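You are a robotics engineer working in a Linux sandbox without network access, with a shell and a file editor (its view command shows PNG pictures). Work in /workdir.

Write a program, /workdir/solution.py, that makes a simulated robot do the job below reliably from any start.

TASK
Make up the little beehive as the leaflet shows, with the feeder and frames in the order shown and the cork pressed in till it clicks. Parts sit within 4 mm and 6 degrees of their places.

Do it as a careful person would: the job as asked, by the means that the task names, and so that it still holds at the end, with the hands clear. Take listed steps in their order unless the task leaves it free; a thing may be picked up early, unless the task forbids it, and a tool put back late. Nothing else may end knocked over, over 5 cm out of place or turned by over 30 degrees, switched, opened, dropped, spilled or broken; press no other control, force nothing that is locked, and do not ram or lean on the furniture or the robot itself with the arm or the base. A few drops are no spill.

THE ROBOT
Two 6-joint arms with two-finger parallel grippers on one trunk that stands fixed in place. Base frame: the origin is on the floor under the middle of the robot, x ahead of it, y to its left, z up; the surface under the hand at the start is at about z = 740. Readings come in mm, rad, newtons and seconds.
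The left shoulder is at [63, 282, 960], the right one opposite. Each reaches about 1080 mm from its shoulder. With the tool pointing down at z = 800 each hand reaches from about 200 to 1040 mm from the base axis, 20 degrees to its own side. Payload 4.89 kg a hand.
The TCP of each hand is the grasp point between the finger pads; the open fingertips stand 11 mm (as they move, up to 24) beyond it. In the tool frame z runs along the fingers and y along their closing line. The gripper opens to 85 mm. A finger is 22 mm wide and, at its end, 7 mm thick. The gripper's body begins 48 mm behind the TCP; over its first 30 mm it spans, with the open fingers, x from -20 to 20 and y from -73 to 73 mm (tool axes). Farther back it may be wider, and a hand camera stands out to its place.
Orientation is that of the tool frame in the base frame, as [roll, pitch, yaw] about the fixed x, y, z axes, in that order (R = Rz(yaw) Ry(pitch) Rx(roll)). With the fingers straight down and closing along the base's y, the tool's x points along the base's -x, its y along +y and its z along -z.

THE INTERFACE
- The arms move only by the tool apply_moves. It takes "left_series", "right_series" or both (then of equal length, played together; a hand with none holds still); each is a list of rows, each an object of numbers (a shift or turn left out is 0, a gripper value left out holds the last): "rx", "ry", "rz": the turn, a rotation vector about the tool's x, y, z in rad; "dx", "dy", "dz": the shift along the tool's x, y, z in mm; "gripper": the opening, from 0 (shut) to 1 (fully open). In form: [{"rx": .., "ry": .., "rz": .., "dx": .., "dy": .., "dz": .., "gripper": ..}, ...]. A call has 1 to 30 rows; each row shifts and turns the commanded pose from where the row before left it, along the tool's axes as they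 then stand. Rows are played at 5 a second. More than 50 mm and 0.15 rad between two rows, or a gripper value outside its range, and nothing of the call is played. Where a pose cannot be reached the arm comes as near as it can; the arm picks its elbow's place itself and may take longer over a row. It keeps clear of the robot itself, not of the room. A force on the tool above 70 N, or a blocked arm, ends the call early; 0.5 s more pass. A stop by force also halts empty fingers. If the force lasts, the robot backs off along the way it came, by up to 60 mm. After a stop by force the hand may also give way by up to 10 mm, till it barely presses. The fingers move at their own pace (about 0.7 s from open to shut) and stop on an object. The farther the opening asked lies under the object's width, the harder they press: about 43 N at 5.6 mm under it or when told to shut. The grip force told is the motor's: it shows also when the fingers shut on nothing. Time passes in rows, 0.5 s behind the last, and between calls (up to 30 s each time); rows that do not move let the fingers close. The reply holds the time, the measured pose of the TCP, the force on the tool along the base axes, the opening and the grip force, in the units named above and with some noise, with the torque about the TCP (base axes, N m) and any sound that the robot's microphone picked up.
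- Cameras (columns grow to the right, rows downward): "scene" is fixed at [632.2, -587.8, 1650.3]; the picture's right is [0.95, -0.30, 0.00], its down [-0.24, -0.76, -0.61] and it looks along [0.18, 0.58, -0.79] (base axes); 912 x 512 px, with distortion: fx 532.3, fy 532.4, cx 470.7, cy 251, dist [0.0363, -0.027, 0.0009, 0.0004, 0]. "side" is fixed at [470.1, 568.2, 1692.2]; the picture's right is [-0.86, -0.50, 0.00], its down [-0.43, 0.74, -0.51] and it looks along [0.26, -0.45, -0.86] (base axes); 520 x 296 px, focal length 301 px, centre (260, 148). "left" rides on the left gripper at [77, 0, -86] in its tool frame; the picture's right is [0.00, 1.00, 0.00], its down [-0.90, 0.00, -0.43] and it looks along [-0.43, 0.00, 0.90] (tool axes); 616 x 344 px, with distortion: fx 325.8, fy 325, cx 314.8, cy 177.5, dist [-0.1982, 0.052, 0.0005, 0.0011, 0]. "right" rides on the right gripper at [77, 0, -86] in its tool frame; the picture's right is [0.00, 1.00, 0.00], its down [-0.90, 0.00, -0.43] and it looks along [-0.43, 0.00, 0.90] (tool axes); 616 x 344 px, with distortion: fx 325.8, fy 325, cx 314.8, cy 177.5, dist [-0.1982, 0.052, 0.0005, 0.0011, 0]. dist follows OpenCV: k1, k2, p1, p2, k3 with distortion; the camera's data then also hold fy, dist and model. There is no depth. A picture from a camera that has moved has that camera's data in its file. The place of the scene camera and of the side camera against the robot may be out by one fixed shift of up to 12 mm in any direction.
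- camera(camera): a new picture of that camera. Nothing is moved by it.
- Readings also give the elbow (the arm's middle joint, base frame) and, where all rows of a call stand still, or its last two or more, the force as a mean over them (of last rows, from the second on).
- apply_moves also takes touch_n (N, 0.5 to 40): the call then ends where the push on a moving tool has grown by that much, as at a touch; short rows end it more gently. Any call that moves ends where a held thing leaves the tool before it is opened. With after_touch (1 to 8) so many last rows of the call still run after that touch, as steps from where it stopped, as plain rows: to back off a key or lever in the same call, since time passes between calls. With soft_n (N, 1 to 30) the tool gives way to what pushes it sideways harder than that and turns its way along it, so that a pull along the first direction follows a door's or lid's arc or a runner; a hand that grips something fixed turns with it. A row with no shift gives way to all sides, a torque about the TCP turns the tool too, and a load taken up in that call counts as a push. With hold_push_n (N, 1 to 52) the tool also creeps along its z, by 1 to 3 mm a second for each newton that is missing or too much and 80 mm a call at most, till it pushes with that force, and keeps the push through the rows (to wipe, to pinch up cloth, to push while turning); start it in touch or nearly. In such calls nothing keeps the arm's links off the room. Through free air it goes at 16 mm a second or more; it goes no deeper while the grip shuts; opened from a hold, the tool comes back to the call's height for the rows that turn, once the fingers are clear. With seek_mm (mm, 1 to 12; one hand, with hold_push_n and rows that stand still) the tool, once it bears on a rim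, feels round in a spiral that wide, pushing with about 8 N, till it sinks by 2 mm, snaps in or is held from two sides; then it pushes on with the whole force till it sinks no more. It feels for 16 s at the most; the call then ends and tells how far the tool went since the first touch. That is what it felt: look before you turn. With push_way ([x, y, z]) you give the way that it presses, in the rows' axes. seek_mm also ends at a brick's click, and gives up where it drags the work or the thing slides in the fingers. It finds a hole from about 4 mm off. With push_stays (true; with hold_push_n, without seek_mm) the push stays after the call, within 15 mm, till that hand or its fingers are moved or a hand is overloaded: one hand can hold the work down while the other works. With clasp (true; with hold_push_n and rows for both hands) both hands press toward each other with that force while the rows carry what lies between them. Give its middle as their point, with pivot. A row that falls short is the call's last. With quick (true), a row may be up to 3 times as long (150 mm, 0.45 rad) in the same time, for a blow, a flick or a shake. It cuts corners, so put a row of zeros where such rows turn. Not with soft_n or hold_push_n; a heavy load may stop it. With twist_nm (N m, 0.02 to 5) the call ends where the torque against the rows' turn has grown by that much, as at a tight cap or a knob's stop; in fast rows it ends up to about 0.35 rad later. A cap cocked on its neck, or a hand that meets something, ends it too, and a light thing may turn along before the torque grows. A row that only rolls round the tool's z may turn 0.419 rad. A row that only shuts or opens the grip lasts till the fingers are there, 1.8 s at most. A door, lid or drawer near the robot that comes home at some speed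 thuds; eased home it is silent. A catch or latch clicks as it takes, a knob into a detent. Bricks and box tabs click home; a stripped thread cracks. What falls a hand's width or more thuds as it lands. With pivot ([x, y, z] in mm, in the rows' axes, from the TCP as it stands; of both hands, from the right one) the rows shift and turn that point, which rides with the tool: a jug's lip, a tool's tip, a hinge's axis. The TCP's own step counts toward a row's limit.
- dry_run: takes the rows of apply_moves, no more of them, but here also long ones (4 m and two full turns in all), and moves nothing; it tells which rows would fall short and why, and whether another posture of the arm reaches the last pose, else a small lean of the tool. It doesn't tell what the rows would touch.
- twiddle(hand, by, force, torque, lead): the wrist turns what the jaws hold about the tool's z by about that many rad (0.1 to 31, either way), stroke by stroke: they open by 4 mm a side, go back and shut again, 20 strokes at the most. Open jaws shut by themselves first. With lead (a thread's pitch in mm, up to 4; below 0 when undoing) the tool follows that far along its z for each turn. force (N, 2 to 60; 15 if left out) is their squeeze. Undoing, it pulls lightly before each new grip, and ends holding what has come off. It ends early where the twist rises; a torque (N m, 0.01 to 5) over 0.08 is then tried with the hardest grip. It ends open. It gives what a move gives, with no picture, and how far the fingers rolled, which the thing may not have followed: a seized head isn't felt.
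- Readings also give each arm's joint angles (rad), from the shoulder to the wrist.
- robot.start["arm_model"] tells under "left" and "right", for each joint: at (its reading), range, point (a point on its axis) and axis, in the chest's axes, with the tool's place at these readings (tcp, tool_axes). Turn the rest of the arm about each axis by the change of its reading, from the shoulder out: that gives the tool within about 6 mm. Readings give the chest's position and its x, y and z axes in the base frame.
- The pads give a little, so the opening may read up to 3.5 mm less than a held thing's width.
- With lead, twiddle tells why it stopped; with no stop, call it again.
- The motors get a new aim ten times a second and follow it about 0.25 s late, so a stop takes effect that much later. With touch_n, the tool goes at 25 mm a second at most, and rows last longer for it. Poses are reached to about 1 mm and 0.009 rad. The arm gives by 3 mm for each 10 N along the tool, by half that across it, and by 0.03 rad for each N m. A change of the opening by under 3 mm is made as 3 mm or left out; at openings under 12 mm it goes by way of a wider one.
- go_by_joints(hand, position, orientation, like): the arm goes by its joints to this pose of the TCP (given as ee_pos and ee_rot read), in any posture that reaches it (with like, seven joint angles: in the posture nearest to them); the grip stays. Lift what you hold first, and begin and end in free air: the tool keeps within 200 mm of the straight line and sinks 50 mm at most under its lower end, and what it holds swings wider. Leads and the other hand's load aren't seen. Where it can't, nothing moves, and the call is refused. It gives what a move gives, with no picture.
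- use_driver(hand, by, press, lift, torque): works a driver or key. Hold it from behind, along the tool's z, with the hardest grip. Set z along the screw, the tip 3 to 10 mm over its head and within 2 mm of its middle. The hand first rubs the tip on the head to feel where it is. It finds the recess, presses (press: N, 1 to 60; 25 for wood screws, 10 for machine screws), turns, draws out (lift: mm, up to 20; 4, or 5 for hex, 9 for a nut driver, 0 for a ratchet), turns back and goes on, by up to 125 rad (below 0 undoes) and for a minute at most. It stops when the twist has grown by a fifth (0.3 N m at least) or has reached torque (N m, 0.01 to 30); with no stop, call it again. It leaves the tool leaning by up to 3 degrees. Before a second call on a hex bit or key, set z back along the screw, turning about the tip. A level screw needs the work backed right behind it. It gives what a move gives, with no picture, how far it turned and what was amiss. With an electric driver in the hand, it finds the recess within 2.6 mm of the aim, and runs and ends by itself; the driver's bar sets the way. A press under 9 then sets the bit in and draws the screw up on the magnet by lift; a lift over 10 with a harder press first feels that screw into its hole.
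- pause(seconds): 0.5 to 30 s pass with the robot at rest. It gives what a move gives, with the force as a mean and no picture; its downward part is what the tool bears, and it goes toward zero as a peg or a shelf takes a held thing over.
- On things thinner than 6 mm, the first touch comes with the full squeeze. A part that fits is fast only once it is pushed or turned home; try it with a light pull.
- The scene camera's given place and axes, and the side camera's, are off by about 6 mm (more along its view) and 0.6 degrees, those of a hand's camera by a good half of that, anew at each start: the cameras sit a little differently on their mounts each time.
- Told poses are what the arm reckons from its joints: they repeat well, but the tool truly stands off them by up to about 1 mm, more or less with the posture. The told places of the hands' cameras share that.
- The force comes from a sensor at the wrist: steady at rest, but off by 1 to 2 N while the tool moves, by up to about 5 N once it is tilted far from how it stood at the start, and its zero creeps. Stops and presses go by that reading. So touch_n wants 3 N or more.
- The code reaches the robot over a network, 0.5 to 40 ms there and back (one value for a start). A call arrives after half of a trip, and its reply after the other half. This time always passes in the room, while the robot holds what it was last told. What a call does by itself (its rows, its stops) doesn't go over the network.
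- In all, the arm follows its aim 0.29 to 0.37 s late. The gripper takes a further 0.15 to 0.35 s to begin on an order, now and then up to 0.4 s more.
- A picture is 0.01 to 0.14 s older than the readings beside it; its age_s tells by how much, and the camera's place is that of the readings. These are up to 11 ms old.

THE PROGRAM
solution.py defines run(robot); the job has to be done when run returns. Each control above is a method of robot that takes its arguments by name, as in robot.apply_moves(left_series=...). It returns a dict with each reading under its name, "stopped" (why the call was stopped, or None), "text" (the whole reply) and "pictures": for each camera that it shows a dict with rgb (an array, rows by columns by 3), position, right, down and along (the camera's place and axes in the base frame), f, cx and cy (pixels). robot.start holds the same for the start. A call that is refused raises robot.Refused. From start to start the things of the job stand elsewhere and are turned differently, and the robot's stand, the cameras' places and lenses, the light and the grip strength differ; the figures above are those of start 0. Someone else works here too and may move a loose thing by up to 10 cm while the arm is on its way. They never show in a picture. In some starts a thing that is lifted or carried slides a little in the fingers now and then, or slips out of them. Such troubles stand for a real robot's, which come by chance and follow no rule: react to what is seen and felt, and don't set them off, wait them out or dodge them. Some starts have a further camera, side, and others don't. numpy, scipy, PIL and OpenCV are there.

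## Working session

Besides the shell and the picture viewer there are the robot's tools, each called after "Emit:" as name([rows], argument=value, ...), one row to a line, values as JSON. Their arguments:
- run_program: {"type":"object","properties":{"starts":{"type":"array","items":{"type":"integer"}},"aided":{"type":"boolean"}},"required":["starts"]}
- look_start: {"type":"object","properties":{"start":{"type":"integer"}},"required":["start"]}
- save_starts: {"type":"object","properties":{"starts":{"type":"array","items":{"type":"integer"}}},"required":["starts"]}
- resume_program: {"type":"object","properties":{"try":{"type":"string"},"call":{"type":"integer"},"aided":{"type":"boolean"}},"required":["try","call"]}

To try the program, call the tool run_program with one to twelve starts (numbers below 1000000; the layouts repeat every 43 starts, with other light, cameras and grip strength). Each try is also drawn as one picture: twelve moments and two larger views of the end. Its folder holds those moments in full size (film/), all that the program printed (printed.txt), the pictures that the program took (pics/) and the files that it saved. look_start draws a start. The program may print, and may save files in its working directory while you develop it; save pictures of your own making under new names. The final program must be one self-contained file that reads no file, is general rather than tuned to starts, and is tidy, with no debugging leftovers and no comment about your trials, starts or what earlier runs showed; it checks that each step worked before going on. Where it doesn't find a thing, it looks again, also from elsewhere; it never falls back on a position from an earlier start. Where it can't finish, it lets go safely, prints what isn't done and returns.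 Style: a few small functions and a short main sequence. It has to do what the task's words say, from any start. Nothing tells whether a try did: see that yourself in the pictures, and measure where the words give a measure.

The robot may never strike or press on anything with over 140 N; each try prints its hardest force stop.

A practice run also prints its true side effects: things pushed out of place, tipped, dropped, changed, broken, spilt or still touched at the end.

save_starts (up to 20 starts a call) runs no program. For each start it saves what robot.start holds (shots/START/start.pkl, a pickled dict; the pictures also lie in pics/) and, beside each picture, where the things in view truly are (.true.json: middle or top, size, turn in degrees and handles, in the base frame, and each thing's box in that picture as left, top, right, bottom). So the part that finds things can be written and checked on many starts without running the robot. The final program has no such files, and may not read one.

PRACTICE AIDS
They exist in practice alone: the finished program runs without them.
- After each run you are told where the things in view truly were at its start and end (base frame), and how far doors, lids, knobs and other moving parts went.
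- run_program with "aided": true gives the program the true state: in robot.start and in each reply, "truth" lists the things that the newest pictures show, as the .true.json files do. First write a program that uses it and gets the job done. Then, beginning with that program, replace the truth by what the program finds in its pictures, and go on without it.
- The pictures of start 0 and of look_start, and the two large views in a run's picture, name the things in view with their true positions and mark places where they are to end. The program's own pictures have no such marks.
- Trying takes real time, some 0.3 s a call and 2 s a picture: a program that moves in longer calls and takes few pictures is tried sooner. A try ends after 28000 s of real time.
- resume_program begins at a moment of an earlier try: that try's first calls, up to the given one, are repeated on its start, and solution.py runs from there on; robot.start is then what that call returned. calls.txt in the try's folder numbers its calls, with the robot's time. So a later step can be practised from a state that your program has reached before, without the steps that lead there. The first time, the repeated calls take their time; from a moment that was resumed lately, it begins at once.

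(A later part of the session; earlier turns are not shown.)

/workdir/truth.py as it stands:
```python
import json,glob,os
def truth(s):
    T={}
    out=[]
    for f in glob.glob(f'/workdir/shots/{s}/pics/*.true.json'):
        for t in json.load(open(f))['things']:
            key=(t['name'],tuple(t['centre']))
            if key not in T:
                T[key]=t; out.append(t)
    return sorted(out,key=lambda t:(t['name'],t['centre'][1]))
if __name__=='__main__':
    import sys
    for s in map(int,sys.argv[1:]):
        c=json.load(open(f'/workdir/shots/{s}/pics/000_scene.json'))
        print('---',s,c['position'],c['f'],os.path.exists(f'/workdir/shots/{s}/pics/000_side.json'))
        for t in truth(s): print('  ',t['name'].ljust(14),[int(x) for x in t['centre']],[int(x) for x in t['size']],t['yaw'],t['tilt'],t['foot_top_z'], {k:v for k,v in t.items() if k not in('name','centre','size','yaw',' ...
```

```bash
cd /workdir && cat src/j_job.py src/z_debug.py; cat build.py ed.py rv.py
```

```text
# ---------------------------------------------------------------- picking and placing

NUDGES = [(0, 0), (1.1, 0), (-1.1, 0), (2.2, 0), (-2.2, 0), (0, 1.5), (0, -1.5)]


def study_load(hand, views):
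    """Measures how the part lies in the fingers: much as it was taken, unless it has clearly slid."""
    part = hand.load
    score, T = best_fit(part, [part.pose], views, [], FIRM, 40)
    slides = [part.pivot @ pose(ry=turn) @ inv(part.pivot) @ part.pose for turn in both_ways(12, 24)]
    slid = best_fit(part, slides[:1] if score > 0.66 else slides, views, [], SLID, 30)
    if slid[0] > 1.16 * score:
        score, T = slid
    if score > FOUND:
        part.pose, part.hold = T, inv(T) @ hand.pose


def pick(bench, hand, job):
    """Takes the job's part and lifts it clear. Tells whether it still lay as the job supposed."""
    part, grasp, others = job.part, job.grasp, job.source.others
    hand.open(job.source.opening(hand.name, grasp)[0])
    down = hand.travel(part.pose @ grasp.hold @ BACK, bench.things, 0.8 * part.shape.radius)
    check(down, f"there was no way to the {part.name}")
    far = hand.look()
    if refind(part, [far], others) > 8:
        return False
    hand.creep([*down[1:-1], part.pose @ grasp.hold @ BACK])
    near = hand.look()
    if refind(part, [near], others, 24) > 6:
        return False
    if angle(part.pose[:3, 2], UP) % 90 > 1:
        part.pose = max((0, part.pose), resting_fit(part, [part.pose], [far, near], others), key=lambda fit: fit[0])[1]
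    hand.settle(part.pose @ grasp.hold @ BACK)
    hand.creep([part.pose @ grasp.hold])
    hand.open(0)
    hand.load, part.hold = part, inv(part.pose) @ hand.pose
    check(abs(hand.opening - grasp.width) < 6, f"the grip on the {part.name} failed")
    hand.creep([shifted(hand.pose, job.source.rise * UP)], 14)
    study_load(hand, [hand.look()])
    return True


def carry(bench, hand, grasp, sites):
    """Takes the load to above the first site that suits the way it is held. Gives that site and the stops down."""
    grasp = grasp.at(hand.load.hold)
    for site in islice((site for site in sites if site.cost(hand.name, grasp) < np.inf), 12):
        down = hand.travel(shifted(site.pose, site.rise * UP) @ grasp.hold, bench.things)
        if down:
            return site, down
    raise Stuck(f"there was no way to set the {hand.load.name} down")


def touch_down(hand, T, height):
    """Lowers the load from this height over its pose T till it bears on something."""
    with suppress(Stuck):
        hand.settle(shifted(T, height * UP) @ hand.load.hold)
        hand.move([shifted(T, -7 * UP) @ hand.load.hold], 2, touch_n=4)
    check(hand.opening > 5, f"the {hand.load.name} slipped out")


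def let_go(hand, width):
    hand.load.hold = hand.load = None
    hand.open(width)
    hand.move([hand.pose @ BACK], 10, touch_n=8)


def set_aside(bench, hand, grasp, sites):
    site, down = carry(bench, hand, grasp, sites)
    study_load(hand, [hand.look()])
    hand.creep([*down[1:-1], shifted(site.pose, 8 * UP) @ hand.load.hold])
    part = hand.load
    touch_down(hand, site.pose, 8)
    width = site.opening(hand.name, grasp.at(part.hold))[0]
    let_go(hand, width or grasp.openings[-1])
    part.pose = site.pose


def watch(bench, hand, wide):
    """Measures the load and the hive under it; past a wide load, the other hand's camera helps. Tells how far the hive has moved."""
    views = [hand.look()] + [bench.partner(hand).look() for _ in range(wide)]
    study_load(hand, views)
    return refind(bench.hive, views, bench.others(bench.hive))


def post(bench, hand):
    """Brings the other hand to where it sees the hive from its own side."""
    partner, busy = bench.partner(hand), np.vstack([Posture(hand.name, hand.pose).links, hand.pose[:3, 3]])
    for distance, bearing in product((500, 580), (70, 50, 90, 30)):
        T = view_pose(bench.hive.middle, distance, -bearing * SIDE[partner.name], 44)
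        links = np.vstack([Posture(partner.name, T).links, T[:3, 3]])
        if room(partner.name, T, 85, bench.things) > 25 and norm(links[:, None] - busy, axis=2).min() > 200:
            return partner.move([T])


def seat(bench, hand, step, grasp):
    """Sets the load into its place in the hive and lets go."""
    part, hive = hand.load, bench.hive
    for _ in range(3):
        bench.partner(hand).park(bench.others(part))
        sites = [Site(part.shape, T, bench.others(part)) for T in step.goals(hive)]
        site, down = carry(bench, hand, grasp, sorted(sites, key=lambda s: s.cost(hand.name, grasp.at(part.hold))))
        place = inv(hive.pose) @ site.pose
        if step.wide:
            post(bench, hand)
        if watch(bench, hand, step.wide) < 12:
            break
    above = shifted(place, (step.entry + 7) * UP)
    hand.creep([*down[1:-1], shifted(hive.pose @ place, site.rise * UP) @ part.hold, hive.pose @ above @ part.hold])
    for nudge in NUDGES:
        check(watch(bench, hand, step.wide) < 12, "the hive moved")
        along = nudge if part.shape not in FRAMES else nudge[::-1]
        touch_down(hand, hive.pose @ place @ pose((*along, 0)), step.entry + 4)
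        watch(bench, hand, step.wide)
        if np.abs(apply(part.pose, part.shape.corners) - apply(hive.pose @ place, part.shape.corners))[:, 2].max() < 6.5:
            let_go(hand, site.opening(hand.name, grasp.at(part.hold))[0] or grasp.openings[-1])
            bench.partner(hand).park(bench.things)
            return
        hand.creep([shifted(hand.pose, (step.entry + 4) * UP), hive.pose @ above @ part.hold], 14)
    raise Stuck(f"the {part.name} did not go in")


def press_home(hand, cork):
    """Presses on the cork with the shut fingertips till it clicks."""
    top = apply(cork.pose, (0, 0, CORK.high[2]))
    T = shifted(hand.pose, top - apply(hand.pose, (0, 0, fingertip(0))))
    hand.creep([shifted(T, 25 * UP)])
    hand.open(0)
    hand.move([shifted(T, -4 * UP)], 3, touch_n=4)
    heard = None
    for push in (20, 36, 52):
        hand.play([{}] * 10, hold_push_n=push, push_way=(-hand.pose[2, :3]).tolist())
        heard = hand.reply.get("heard")
        if heard:
            break
    hand.move([shifted(T, 60 * UP)], 10)
    return heard


def verify(bench, hand, step, part):
    """Looks from two sides. Tells whether the part sits in its place."""
    hive = bench.hive
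    views = [view for turn in (-45, 45) for view in hand.view(part.middle, 220 + 1.2 * part.shape.radius, turn, bench.things)]
    refind(hive, views, bench.others(hive))
    score, T = resting_fit(part, [step.nearest(hive, part)], views, bench.others(part))
    check(score > FOUND, f"the {part.name} was not seen in its place")
    part.pose = T
    return step.miss(hive, part) < 2.8


def recover(bench):
    """Puts down what a hand still holds and brings both hands clear."""
    for hand in bench.hands.values():
        part = hand.load
        if part and hand.opening > 5:
            with suppress(Stuck):
                bench.partner(hand).park(bench.others(part))
                hand.move([shifted(hand.pose, (Site(part.shape, part.pose, bench.others(part)).rise or 20) * UP)], 10, touch_n=14)
                grasp = Grasp(part.hold, round(hand.opening), 7, 0, True)
                set_aside(bench, hand, grasp, spare_sites(part.shape, resting(part.shape), bench.area, bench.others(part)))
            if hand.load:
                hand.move([shifted(hand.pose, -400 * UP)], 10, touch_n=4)
        if hand.load:
            let_go(hand, min(85, hand.opening + 14))
    for hand in bench.hands.values():
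        hand.park(bench.things)


def finish(bench, hand, step, part):
    """Counts a part that has been put in to the hive, if it sits well."""
    if part.shape is CORK:
        check(press_home(hand, part), "the cork did not click")
    if not verify(bench, hand, step, part):
        return False
    bench.loose.remove(part)
    bench.hive.add(part)
    return True


def advance(bench, step):
    """Does one pick and place toward the step. Tells whether the step is then done."""
    parts = [part for part in bench.loose if part.shape is step.shape]
    for part in parts:
        if step.miss(bench.hive, part) < 2.8:
            return finish(bench, bench.take(min(SIDE, key=lambda name: norm(part.middle - arm_base(name)))), step, part)
    jobs = [next_job(part, step.goals(bench.hive), bench.things, bench.loose, bench.area) for part in parts]
    job = min(filter(None, jobs), key=lambda job: job.cost, default=None)
    check(job, f"there was no way to take the {step.name}")
    hand, part = bench.take(job.hand), job.part
    part.failed.append((job.hand, job.grasp))
    if not pick(bench, hand, job):
        part.failed.pop()
        return False
    if not job.final:
        set_aside(bench, hand, job.grasp, job.targets())
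        return False
    seat(bench, hand, step, job.grasp)
    return finish(bench, hand, step, part)


def do_step(bench, step):
    """Works at the step till it is done, and looks the table over anew after each trouble."""
    trouble = "too many tries"
    for _ in range(10):
        try:
            if not bench.known:
                bench.survey()
            if advance(bench, step):
                return
        except Stuck as stuck:
            trouble, bench.known = stuck, False
            recover(bench)
    raise Stuck(trouble)


def run(robot):
    bench, left = Bench(robot), list(STEPS)
    try:
        while left:
            do_step(bench, left[0])
            del left[0]
    except (Stuck, robot.Refused) as trouble:
        print(f"Not done: {', '.join(step.name for step in left)} ({trouble}).")
    recover(bench)


# ================================================================ DEBUG TAIL
import pickle, time, traceback
_L = open("log.txt", "w", buffering=1); _S = {"n": 0, "calls": 0, "truth": None, "t": 0, "views": [], "seen": {}, "t0": time.time()}
np.set_printoptions(suppress=True, linewidth=200)
def log(*a): print(f"[{_S['calls']} {_S['t']:.0f}s {time.time()-_S['t0']:.0f}r]", *a, file=_L)
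def tw(T):
    x = untwist(T); return np.r_[x[:3], np.degrees(x[3:])].round(1)
_NAMES = {FLOOR: 'hive floor', BODY: 'hive body', CROWN: 'crown board', ROOF: 'hive roof', BAR: 'entrance bar', CORK: 'cork stopper', HONEY: 'honey frame', BROOD: 'brood frame', FEEDER: 'frame feeder', HOLDER: 'frame holder', LEAFLET: 'leaflet'}
_C = {FLOOR: (0, -16.75, 26), BODY: (0, 0, 57.5), CROWN: (0, 0, 11.5), ROOF: (0, 0, 42), BAR: (0, 0, 8), CORK: (0, 0, 13.3), HONEY: (0, 0, -48.5), BROOD: (0, 0, -48.5), FEEDER: (0, 0, -47.5), HOLDER: (0, 0, 53.5), LEAFLET: (0, 96, 132)}
def terr(th, T=None):
    T = th.pose if T is None else T
    if T is None: return "none"
    sh = th.shape if th.shape in _C else FLOOR; c = apply(T, _C[sh])
    ts = [t for t in _S["truth"] or [] if _NAMES[sh] in t["name"] and "centre" in t]
    if not ts: return f"at{c.round()} y{heading(T[:3,0]):.0f} t{angle(T[:3,2],UP):.0f}"
    t = min(ts, key=lambda t: norm(c - t["centre"]))
    return f"err{(c - t['centre']).round(1)} y{(heading(T[:3,0]) - t['yaw'] + 90) % 180 - 90:.1f} t{angle(T[:3,2],UP):.1f}/{t['tilt']}"
class _Robot:
    def __init__(s, r): s.r = r; s.start = r.start; s.Refused = r.Refused
    def __getattr__(s, k):
        def f(**kw):
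            r = getattr(s.r, k)(**kw); _S["calls"] += 1; _S["t"] = r.get("t", _S["t"])
            if k == "camera":
                _S["truth"] = (_S["truth"] or []) * (_S.get("lastk") == "camera" or _S.get("keep", False)) + (r.get("truth") or [])
            else:
                h = "left" if "left_series" in kw else "right"
                if r["stopped"] or r.get("heard"): log("  stop" if r["stopped"] else "  ", h, (r["stopped"] or "").replace("the force on the tool changed by as much as was asked; the commanded pose now lies on the row's line, as far along as the tool got", "touch").replace("stopped in ", "").replace(f"({h} hand)", "")[:150], "HEARD " + str(r["heard"]) if r.get("heard") else "", r[h + "_ee_pos"], r[h + "_ft_force"], r[h + "_opening"])
            _S["lastk"] = k
            return r
        return f
_vinit = View.__init__
def _vi(s, picture, lens, tool, opening):
    _vinit(s, picture, lens, tool, opening); s.n = _S["n"]; _S["n"] += 1
    b = _S["bench"]
    _S["views"].append(dict(n=s.n, call=_S["calls"], pic={**picture, "rgb": cv2.imencode(".jpg", picture["rgb"], [1, 96])[1]}, hand=[h for h in SIDE if b.hands[h].lens is lens][0], tool=tool, opening=opening, truth=_S["truth"],
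        lens=(lens.mount, lens.cast, lens.doubt), things=[(t.name, t.pose, t.hold) for t in b.things], built=list(_S.setdefault("built", []))))
View.__init__ = _vi
def _wrap(owner, name, after=None, before=None):
    f = getattr(owner, name) if owner else globals()[name]
    def g(*a, **k):
        if before: before(*a, **k)
        r = f(*a, **k)
        if after: after(r, *a, **k)
        return r
    setattr(owner, name, g) if owner else globals().__setitem__(name, g)
_wrap(Bench, "__init__", lambda r, b, robot: _S.__setitem__("bench", b))
_wrap(Hive, "add", lambda r, h, p: (_S["built"].append((p.name, h.seats[p.shape])), log("ADDED", p.name, tw(h.seats[p.shape]))))
for _n in ("best_fit", "resting_fit"): _wrap(None, _n, lambda r, th, *a, **k: _S.__setitem__("score", r[0]))
_wrap(None, "spot", lambda r, th, *a: log(" spot", th.name, round(r[0], 2), terr(th, r[1]) if r[1] is not None else None))
_wrap(Bench, "survey", lambda r, b: (_S.__setitem__("keep", False), log("surveyed", [(t.name, terr(t)) for t in b.things[:2]], [tw(h.lens.mount) for h in b.hands.values()])), lambda b: (_S.update(keep=True, truth=[]), log("SURVEY")))
_wrap(None, "refind", lambda r, th, v, *a: log(" refind", th.name, [x.n for x in v], round(_S["score"], 2), "moved", round(r, 1), terr(th)))
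_wrap(None, "study_load", lambda r, h, v: log(" load", [x.n for x in v], round(_S["score"], 2), "d", tw(inv(h.load.hold) @ _S["hold"]), terr(h.load), "w", h.opening), lambda h, v: _S.__setitem__("hold", h.load.hold))
_wrap(None, "pick", None, lambda b, h, j: log("PICK", j.part.name, h.name, "final" if j.final else "aside", "cost", round(j.cost, 1), "lean", round(angle((j.part.pose @ j.grasp.hold)[:3, 2], -UP)), "hold", tw(j.grasp.hold), "rise", j.source.rise))
_wrap(None, "touch_down", lambda r, h, T, z: log(" down", tw(inv(T) @ h.load.pose)))
_wrap(None, "verify", lambda r, b, h, s, p: log("VERIFY", p.name, r, round(_S["score"], 2), min((tw(inv(g) @ p.pose) for g in s.goals(b.hive)), key=lambda x: abs(x[5])), terr(p)))
_wrap(None, "post", lambda r, b, h: log(" post", r, b.partner(h).pose[:3, 3].round()))
_wrap(None, "press_home", lambda r, *a: log(" press", r))
def _stuck(s, m): Exception.__init__(s, m); log("STUCK", m, "score", round(_S.get("score", 0), 2), "in", [f.name for f in traceback.extract_stack()[-8:-1] if f.name not in ("g", "check")][-4:]); _S.setdefault("stucks", []).append(str(m)); assert len(_S["stucks"]) < 4, "ABORT"
Stuck.__init__ = _stuck
_run = run
def run(robot):
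    try: _run(_Robot(robot))
    except Exception: log(traceback.format_exc()); print(traceback.format_exc()[-(30 if "ABORT" in traceback.format_exc() else 500):])
    finally:
        pickle.dump(_S["views"], open("views.pkl", "wb")); log("END")
        print("built", len(_S.get("built", [])), "views", _S["n"], "stucks", _S.get("stucks", [])[:6])
import sys,glob
fs=sorted(glob.glob('/workdir/src/[a-y]_*.py'))
if 'debug' in sys.argv: fs.append('/workdir/src/z_debug.py')
open('/workdir/solution.py','w').write(''.join(open(f).read() for f in fs))
def sub(p,*pairs):
    p='/workdir/src/'+p; s=open(p).read()
    for a,b in pairs:
        assert a in s,(p,a)
        s=s.replace(a,b)
    open(p,'w').write(s)
def between(p,a,b,new):
    "replace from a up to (not including) b; b=None: to the end"
    p='/workdir/src/'+p; s=open(p).read(); i=s.index(a); j=s.index(b,i+1) if b else len(s)
    open(p,'w').write(s[:i]+new+s[j:])
# rv.py RUNDIR scale cols n... : montage of recorded views with believed poses (state just before the view was used; 'a' suffix = state at next view)
from dev import *
SHN={'hive':FLOOR,'holder':HOLDER,'leaflet':LEAFLET,**{s.name:s.shape for s in STEPS}}
def runviews(run):
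    return pickle.load(open(glob.glob(f'/workdir/runs/{run}*/views.pkl')[0],'rb'))
def mkview(d):
    l=Lens(); l.mount,l.cast,l.doubt=d['lens']; pic={**d['pic'],'rgb':cv2.imdecode(d['pic']['rgb'],1)}
    v=View(pic,l,d['tool'],d['opening']); v.hand=d['hand']; return v
_H={}
def mkthings(d):
    out=[]
    for n,T,hold in d['things']:
        if n=='hive':
            k=tuple((m,U.tobytes()) for m,U in d['built'])
            if k not in _H:
                h=Hive(); h.pose=np.eye(4)
                for m,U in d['built']: h.add(Thing(m,SHN[m],U))
                _H[k]=h
            t=copy(_H[k]); t.pose=T
        else:
            t=Thing(n,SHN[n],T); t.hold=hold
            if hold is not None: t.leeway=SLID
        out.append(t)
    return out
if __name__=='__main__':
    D=runviews(sys.argv[1]); sc=float(sys.argv[2]); ims=[]
    for a in sys.argv[4:]:
        n=int(a.rstrip('ar')); d=D[n]; e=D[min(n+1,len(D)-1)] if 'a' in a else d
        th=mkthings(e)
        for t in th:
            if t.hold is not None and e['hand']==d['hand']: t.pose=d['tool']@inv(t.hold)
        im=draw(mkview(d),[] if 'r' in a else th,sc,'r' not in a); cv2.putText(im,f"{a} {d['hand']}",(5,20),0,.7,(0,255,255),2); ims.append(im)
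    montage(ims,int(sys.argv[3]))
```

```bash
cd /workdir && cat dev.py && cut -c1-210 runs/013_start6*/log.txt | tail -120
```

```text
import pickle,sys,glob,time
for _f in sorted(glob.glob('/workdir/src/[a-y]_*.py')): exec(compile(open(_f).read(),_f,'exec'))
SH={'hive floor':(FLOOR,(0,-16.75,26)),'hive body':(BODY,(0,0,57.5)),'crown board':(CROWN,(0,0,11.5)),'hive roof':(ROOF,(0,0,42)),'entrance bar':(BAR,(0,0,8)),'cork stopper':(CORK,(0,0,13.3)),'honey frame':(HONEY,(0,0,-48.5)),'brood frame':(BROOD,(0,0,-48.5)),'frame feeder':(FEEDER,(0,0,-47.5)),'frame holder':(HOLDER,(0,0,53.5)),'hive leaflet':(LEAFLET,(0,96,132))}
RUN9=(0,2,5,9,12,19,26,27,36,38,41,60)
def true_things(truth):
    truth=[dict(t,name='hive leaflet') if 'leaflet' in t['name'] else t for t in truth]
    out=[]
    for t in truth:
        if t['name'] in SH:
            s,c=SH[t['name']]; T=pose(t['centre'],rz=t['yaw'])@pose(-np.array(c))
            if ('frame' not in t['name'] or 'holder' in t['name']) and abs(T[2,3]-740)<3: T[2,3]=740
            th=Thing(t['name'],s,T); th.t=t; out.append(th)
    return out
def load9(s):
    D=pickle.load(open(f'/workdir/runs/009_start{s}/views.pkl','rb'))
    lens={h:Lens() for h in SIDE}
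    V=[View(d['pic'],lens[d['hand']],d['tool'],d['opening']) for d in D]
    for v,d in zip(V,D): v.rgb=d['pic']['rgb']; v.hand=d['hand']
    return V,lens,list({(t['name'],tuple(t['centre'])):t for d in D for t in d['truth']}.values())
def draw(view,things,sc=2,mask=True):
    rgb=np.clip(np.exp(view.image)-25,0,255).astype(np.uint8)
    im=cv2.resize(rgb[:,:,::-1],None,fx=sc,fy=sc,interpolation=cv2.INTER_CUBIC)
    things=[t for t in things if t.pose is not None]
    for th in things:
        e=th.shape.seen_edges(apply(inv(th.pose),view.pose[:3,3])); P=apply(th.pose,e[:,0])
        P=P[view.shows(P,[o for o in things if o is not th])]
        for u in view.project(P): cv2.circle(im,tuple(((u+.5)*sc-.5).round().astype(int).tolist()),1 if sc>1.2 else 0,(255,0,255),-1)
    if mask:
        c,_=cv2.findContours(cv2.resize((view.free<.5).astype(np.uint8),None,fx=sc,fy=sc),cv2.RETR_LIST,cv2.CHAIN_APPROX_SIMPLE); cv2.drawContours(im,c,-1,(0,255,0),1)
    return im
def montage(ims,cols,path='/workdir/pics/a.png'):
    ims=list(ims)
    while len(ims)%cols: ims.append(ims[0]*0)
    cv2.imwrite(path,np.vstack([np.hstack(ims[k:k+cols]) for k in range(0,len(ims),cols)]))
def tw(T):
    x=untwist(T); return np.r_[x[:3],np.degrees(x[3:])].round(2)
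np.set_printoptions(suppress=True,linewidth=200)
def load9c(s):
    V,lens,tr=load9(s); cal,ps=pickle.load(open('/workdir/cal9.pkl','rb'))[s]
    for h in lens: lens[h].mount=cal[h]
    th=true_things(tr)
    for t in th:
        for n,T in ps:
            if n==t.name: t.pose=T
    return V,lens,th
from truth import truth
def layout(s):
    tr=truth(s)
    if not any(t['name']=='frame holder' for t in tr):
        b=[t for t in tr if t['name']=='brood frame']; c=np.mean([t['centre'] for t in b],0)
        tr.append(dict(name='frame holder',centre=[c[0],c[1],793.5],yaw=b[0]['yaw'],tilt=0))
    th=true_things(tr)
    for t in th:
        if t.t['tilt']:
            c=[pose(t.t['centre'],ry=sg*t.t['tilt'],rz=t.t['yaw']+k)@pose(-t.shape.middle) for k in(0,180) for sg in(1,)] if t.t['tilt']>45 else [pose(t.t['centre'],rx=sg*t.t['tilt'],rz=t.t['yaw'])@pose(-t.shape.middle) for sg in(1,-1)]
            t.alt=c; t.pose=max(c,key=lambda T:gap(t.shape,T,[o for o in th if o is not t]))
    return th
COL={'pine':(120,190,230),'steel':(160,160,160),'red':(40,40,220),'green':(90,160,60),'white':(240,240,240),'grey':(170,170,170),'brown':(40,70,110),'yellow':(40,220,240),'comb':(40,140,160),'cork':(70,130,190),'black':(30,30,30)}
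def topview(things,centre,half=260,sc=1.15,label=''):
    n=int(2*half*sc); im=np.full((n,n,3),70,np.uint8); px=lambda P:np.c_[(centre[1]+half-P[:,1])*sc,(centre[0]+half-P[:,0])*sc].astype(np.int32)
    S=[(apply(t.pose,s),c) for t in things for c,g in t.shape.solids.items() for s in g]
    for P,c in sorted(S,key=lambda x:x[0][:,2].max()):
        h=cv2.convexHull(px(P)); 
        if c!='black': cv2.fillConvexPoly(im,h,COL[c])
        cv2.polylines(im,[h],True,(255,0,255) if c=='black' else (0,0,0),1)
    cv2.putText(im,label,(5,22),0,.8,(0,255,255),2); return im
[266 543s 860r] ADDED brood frame [-37.9   0.3 151.3   0.    0.  179.9]
[266 543s 861r] PICK honey frame left final cost 3.4 lean 0 hold [   0.    14.    13.2 -127.3 -127.3   -0. ] rise 112
[269 549s 869r]  refind honey frame [84] 0.85 moved 0.1 err[-0.5 -0.9  0.5] y-0.1 t0.0/0
[271 553s 875r]  refind honey frame [85] 0.85 moved 0.2 err[-0.7 -0.8  0.5] y-0.1 t0.0/0
[278 566s 895r]  load [86] 0.75 d [-0.4 -0.2 -0.  -0.   0.  -0.1] err[-0.6 -0.9 -0. ] y0.0 t0.1/0 w 20.0
[280 572s 905r]  load [87] 0.72 d [-0.2 -0.5  0.   0.  -0.  -0. ] err[-1.2 -0.3  0.1] y-0.3 t0.4/0 w 20.0
[280 572s 905r]  refind hive [87] 0.71 moved 0.3 err[-0.7 -1.9  0.1] y-0.2 t0.0/0
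[282 577s 914r]  load [88] 0.73 d [ 0.1 -0.  -0.  -0.   0.   0.1] err[-0.9 -0.9 -0.1] y-0.3 t0.2/0 w 20.0
[282 577s 914r]  refind hive [88] 0.72 moved 0.2 err[-0.8 -1.7  0.1] y-0.2 t0.0/0
[286 584s 925r]   stop left row 10 : touch  [623.8, 9.9, 904.9] [-0.2, 0.4, -0.6] 20.0
[286 584s 925r]  down [-0.1  0.7  0.6 -0.1 -0.   0. ]
[287 584s 926r]  load [89] 0.74 d [-1.2  0.2  0.   0.  -0.  -0.1] err[-0.5 -1.9 -0.5] y-0.2 t0.1/0 w 20.0
[287 584s 926r]  refind hive [89] 0.67 moved 0.4 err[-0.4 -1.8  0.1] y-0.2 t0.0/0
[293 596s 942r]  refind hive [90, 91] 0.74 moved 0.3 err[-0.6 -1.5  0.1] y-0.3 t0.0/0
[293 596s 942r] VERIFY honey frame True 0.84 [ 0.4  0.7 -0.   0.   0.   0.2] err[ 0.1 -0.4 -0. ] y-0.3 t0.0/0
[293 596s 942r] ADDED honey frame [  37.8   -1.3  151.3   -0.    -0.  -180. ]
[293 596s 943r] PICK honey frame left final cost 2.5 lean 0 hold [   0.    14.    13.2 -127.3 -127.3   -0. ] rise 112
[296 602s 953r]  refind honey frame [92] 0.85 moved 0.2 err[ 0.1 -0.2  0.5] y-0.1 t0.0/0
[298 606s 958r]  refind honey frame [93] 0.84 moved 0.2 err[-0.  -0.3  0.5] y-0.1 t0.0/0
[305 619s 976r]  load [94] 0.74 d [-0.2 -0.4 -0.   0.   0.   0.1] err[-0.4 -0.7 -0.1] y-0.2 t0.0/0 w 20.0
[307 623s 985r]  load [95] 0.76 d [-0.6  0.2 -0.   0.   0.   0.4] err[-0.4  1.7  3.8] y0.2 t0.1/3 w 20.0
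[307 623s 986r]  refind hive [95] 0.63 moved 0.9 err[-1.  -0.8  0.1] y-0.2 t0.0/0
[309 629s 997r]  load [96] 0.78 d [ 0.1  0.4  0.  -0.   0.  -0.1] err[0.2 1.8 3.8] y-0.2 t0.1/3 w 20.0
[309 629s 997r]  refind hive [96] 0.53 moved 0.3 err[-0.8 -0.6  0.1] y-0.4 t0.0/0
[313 635s 1009r]   stop left row 9 : touch  [736.2, -23.8, 911.7] [0.4, 0.4, -1.7] 20.0
[313 635s 1009r]  down [-0.3  0.2  6.6 -0.3  0.1 -0.1]
[314 635s 1010r]  load [97] 0.77 d [ 0.2 -0.1  0.   0.  -0.   0. ] err[-0.2  0.7  3.5] y0.4 t0.3/1 w 20.0
[314 635s 1011r]  refind hive [97] 0.51 moved 0.3 err[-0.8 -0.3  0.1] y-0.4 t0.0/0
[316 638s 1015r]  load [98] 0.8 d [ 0.3 -0.1  0.1 -0.   0.  -0. ] err[0.3 0.6 2.8] y0.4 t0.4/2 w 20.0
[316 638s 1015r]  refind hive [98] 0.52 moved 0.6 err[-1.1 -0.8  0.1] y-0.4 t0.0/0
[320 644s 1026r]   stop left row 9 : touch  [735.8, -24.6, 911.0] [0.3, 0.3, -1.2] 20.0
[320 644s 1026r]  down [-0.4  0.1  5.8 -0.1 -0.1 -0.2]
[321 644s 1027r]  load [99] 0.74 d [-0.6  0.1 -0.  -0.  -0.   0. ] err[0.3 1.  2.7] y0.2 t0.1/1 w 20.0
[321 644s 1027r]  refind hive [99] 0.51 moved 0.4 err[-0.9 -0.4  0.1] y-0.4 t0.0/0
[328 663s 1050r]  refind hive [100, 101] 0.76 moved 1.0 err[-0.7 -1.4  0.1] y-0.2 t0.0/0
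[328 663s 1050r] VERIFY honey frame True 0.79 [-0.7  0.4  0.   0.   0.   0.2] err[ 0.1 -0.2 -0.1] y-0.2 t0.0/0
[328 663s 1050r] ADDED honey frame [-76.5   0.1 151.3   0.    0.    0. ]
[329 669s 1056r] PICK crown board right final cost 0.9 lean 0 hold [ -0.    0.   29.9   0.  180.    0. ] rise 24
[332 675s 1062r]  refind crown board [102] 0.68 moved 4.7 err[ 0.6  2.7 -4.1] y-0.4 t0.3/0
[334 682s 1070r]  refind crown board [103] 0.52 moved 0.8 err[ 1.4  2.5 -4. ] y0.2 t0.3/0
[341 692s 1083r]  load [104] 0.69 d [ 2.4 -1.1  6.5 -0.8  0.1  0.2] err[ 0.5  0.1 -0.4] y0.1 t0.2/0 w 46.0
[343 702s 1096r]  post True [ 580.  234. 1140.]
[345 702s 1098r]  load [105, 106] 0.75 d [-0.4 -0.7 -0.  -0.  -0.   0.5] err[-1.3  0.1 -0.7] y0.3 t0.2/0 w 46.0
[345 702s 1098r]  refind hive [105, 106] 0.53 moved 0.4 err[-0.4 -1.6  0.1] y-0.4 t0.0/0
[348 705s 1103r]  load [107, 108] 0.76 d [ 0.3  0.4 -0.  -0.   0.  -0.5] err[-0.8 -0.1 -0.5] y0.4 t0.2/0 w 46.0
[348 705s 1104r]  refind hive [107, 108] 0.61 moved 0.8 err[ 0.4 -1.9  0.1] y-0.2 t0.0/0
[352 711s 1113r]   stop right row 7 : touch  [663.9, -6.5, 933.8] [0.3, 0.0, -1.9] 46.0
[352 711s 1113r]  down [-0.2 -0.   0.5 -0.   0.2 -0.2]
[354 711s 1114r]  load [109, 110] 0.76 d [ 0.1 -0.1  0.  -0.  -0.   0.1] err[-0.6 -0.2 -0.9] y0.3 t0.2/0 w 46.0
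[354 711s 1115r]  refind hive [109, 110] 0.44 moved 0.3 err[ 0.2 -1.6  0.1] y-0.3 t0.0/0
[361 728s 1136r]  refind hive [111, 112] 0.47 moved 2.0 err[0.5 0.3 0.1] y-0.3 t0.0/0
[361 728s 1136r] VERIFY crown board True 0.87 [ 0.1 -1.8 -0.  -0.  -0.  -0.1] err[-0.3  0.3 -0.4] y0.4 t0.0/0
[361 728s 1136r] ADDED crown board [  0.1   1.2 154.    0.   -0.  179.7]
[361 728s 1138r] PICK cork right final cost 1.1 lean 0 hold [  -0.    -0.    37.9 -127.3  127.3    0. ] rise 24
[364 735s 1144r]  refind cork [113] 0.69 moved 0.8 err[-0.5 -0.6  0.3] y16.8 t0.0/0
[366 742s 1151r]  refind cork [114] 0.58 moved 0.3 err[-0.1 -0.5  0.3] y19.1 t0.0/0
[373 752s 1164r]  load [115] 0.26 d [ 0. -0.  0.  0.  0. -0.] err[-0.  -0.4  0.1] y19.1 t0.0/0 w 32.0
[376 762s 1182r]  load [116] 0.49 d [ 11.1   0.4  -2.9   1.  -25.9   0.9] err[-0.6  2.3  4.6] y18.4 t25.7/0 w 32.0
[376 762s 1182r]  refind hive [116] 0.75 moved 0.5 err[ 0.1 -0.1  0.1] y-0.3 t0.0/0
[378 766s 1188r]  load [117] 0.46 d [  1.3   0.    2.5   2.4 -16.8  -1.1] err[-1.4 -3.7  1.8] y18.5 t17.3/26 w 32.0
[378 766s 1189r]  refind hive [117] 0.78 moved 0.2 err[0.  0.1 0.1] y-0.4 t0.0/0
[382 772s 1199r]   stop right row 5 : touch  [661.3, -19.4, 947.7] [1.1, 0.2, -3.5] 32.0
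[382 772s 1199r]  down [-0.5  0.3 11.9  0.1 -0.1  0.2]
[383 772s 1200r]  load [118] 0.39 d [ 0.2 -0.3 -0.  -0.   0.   0.3] err[-1.5 -4.1  0.5] y15.4 t0.3/43 w 32.0
[383 772s 1200r]  refind hive [118] 0.76 moved 0.3 err[-0.2  0.3  0.1] y-0.3 t0.1/0
[385 775s 1205r]  load [119] 0.41 d [ 0.  -0.1 -0.   0.  -0.   0. ] err[-1.9 -4.1  0.7] y15.4 t0.4/43 w 32.0
[385 775s 1206r]  refind hive [119] 0.76 moved 0.1 err[-0.2  0.4  0.1] y-0.4 t0.1/0
[389 780s 1216r]   stop right row 5 : touch  [659.7, -18.9, 947.3] [1.1, 0.0, -3.5] 32.0
[389 780s 1216r]  down [ 0.3 -0.1 11.8 -0.1 -0.3 -0. ]
[390 780s 1217r]  load [120] 0.38 d [ 0.2  0.6  0.   0.  -0.   0.2] err[-1.7 -3.5  0.2] y15.2 t0.5/43 w 32.0
[390 780s 1217r]  refind hive [120] 0.78 moved 0.3 err[0.  0.6 0.1] y-0.3 t0.0/0
[392 783s 1222r]  load [121] 0.38 d [ 0.3 -0.3 -0.   0.  -0.   0.1] err[-2.  -4.1  0.4] y15.1 t0.2/43 w 32.0
[392 783s 1223r]  refind hive [121] 0.75 moved 0.1 err[-0.1  0.6  0.1] y-0.4 t0.0/0
[396 789s 1232r]   stop right row 5 : touch  [661.2, -19.0, 947.9] [0.6, 0.4, -3.6] 32.0
[396 789s 1232r]  down [ 0.5 -0.1 12.7  0.1  0.2  0.2]
[397 789s 1233r]  load [122] 0.38 d [-0.3 -0.1 -0.   0.  -0.  -0.1] err[-1.5 -3.6  0.8] y15.7 t0.2/43 w 32.0
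[397 789s 1233r]  refind hive [122] 0.78 moved 0.2 err[-0.2  0.4  0.1] y-0.4 t0.0/0
[399 791s 1238r]  load [123] 0.35 d [-0.   0.3 -0.  -0.  -0.   0. ] err[-2.  -3.5  0.7] y15.2 t0.3/43 w 32.0
[399 791s 1239r]  refind hive [123] 0.75 moved 0.3 err[0.1 0.6 0.1] y-0.4 t0.0/0
[403 797s 1248r]   stop right row 5 : touch  [659.1, -19.1, 947.8] [0.8, 0.9, -3.7] 32.0
[403 797s 1248r]  down [-0.7  0.3 12.4  0.1  0.3  0.3]
[404 797s 1248r]  load [124] 0.42 d [ 10.8   0.7  -9.3   0.4 -20.4  -0.7] err[-1.6 -8.9 11.7] y15.3 t20.5/43 w 32.0
[404 797s 1249r]  refind hive [124] 0.77 moved 0.2 err[-0.1  0.6  0.1] y-0.4 t0.0/0
[406 800s 1256r]  load [125] 0.36 d [  4.2  -0.5   2.6  -0.9 -30.   -1.4] err[ -2.7 -10.8   5.5] y9.4 t29.4/64 w 32.0
[406 800s 1257r]  refind hive [125] 0.74 moved 1.1 err[-0.1  1.7  0.1] y-0.3 t0.0/0
[407 804s 1268r]   stop right row 14 : touch  [659.5, -15.3, 944.3] [0.7, 0.5, -3.6] 32.0
[407 804s 1268r] STUCK something was in the way score 0.74 in ['seat', 'touch_down', 'settle', 'creep']
[407 804s 1268r]  down [-1.2  5.6 23.9 27.9 22.   2.2]
[408 804s 1269r]  load [126] 0.27 d [ 0.  0.  0.  0.  0. -0.] err[ -2.4 -10.9   4.8] y9.2 t35.5/66 w 32.0
[408 804s 1269r]  refind hive [126] 0.68 moved 0.9 err[0.8 1.5 0. ] y-0.3 t0.0/0
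[411 819s 1303r]   stop right row 4 : touch  [659.5, -15.2, 948.5] [0.0, 2.9, -3.9] 32.0
[411 819s 1303r] STUCK something was in the way score 0.68 in ['do_step', 'advance', 'seat', 'creep']
[411 819s 1303r] Traceback (most recent call last):
  File "solution.py", line 1451, in run
    try: _run(_Robot(robot))
         ~~~~^^^^^^^^^^^^^^^
  File "solution.py", line 1383, in run
    do_step(bench, left[0])
    ~~~~~~~^^^^^^^^^^^^^^^^
  File "solution.py", line 1371, in do_step
    if advance(bench, step):
       ~~~~~~~^^^^^^^^^^^^^
  File "solution.py", line 1360, in advance
    seat(bench, hand, step, job.grasp)
    ~~~~^^^^^^^^^^^^^^^^^^^^^^^^^^^^^^
  File "solution.py", line 1282, in seat
    hand.creep([shifted(hand.pose, (step.entry + 4) * UP), hive.pose @ above @ part.hold], 14)
    ~~~~~~~~~~^^^^^^^^^^^^^^^^^^^^^^^^^^^^^^^^^^^^^^^^^^^^^^^^^^^^^^^^^^^^^^^^^^^^^^^^^^^^^^^^
  File "solution.py", line 980, in creep
    check(self.move(stops, 10, touch_n=touch), "something was in the way")
    ~~~~~^^^^^^^^^^^^^^^^^^^^^^^^^^^^^^^^^^^^^^^^^^^^^^^^^^^^^^^^^^^^^^^^^
  File "solution.py", line 942, in check
    raise Stuck(trouble)
          ~~~~~^^^^^^^^^
  File "solution.py", line 1447, in _stuck
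    def _stuck(s, m): Exception.__init__(s, m); log("STUCK", m, "score", round(_S.get("score", 0), 2), "in", [f.name for f in traceback.extract_stack()[-8:-1] if f.name not in ("g", "check")][-4:]); _S.setdefau
                                                                                                                                                                                                                  
AssertionError: ABORT

[411 819s 1303r] END
```

```bash
cd /workdir && python rv.py 013_start6 1.2 2 113 114a 115 116a 117 118a && nproc && free -g
```

```text
2
               total        used        free      shared  buff/cache   available
Mem:               3           0           3           0           0           3
Swap:              0           0           0
```

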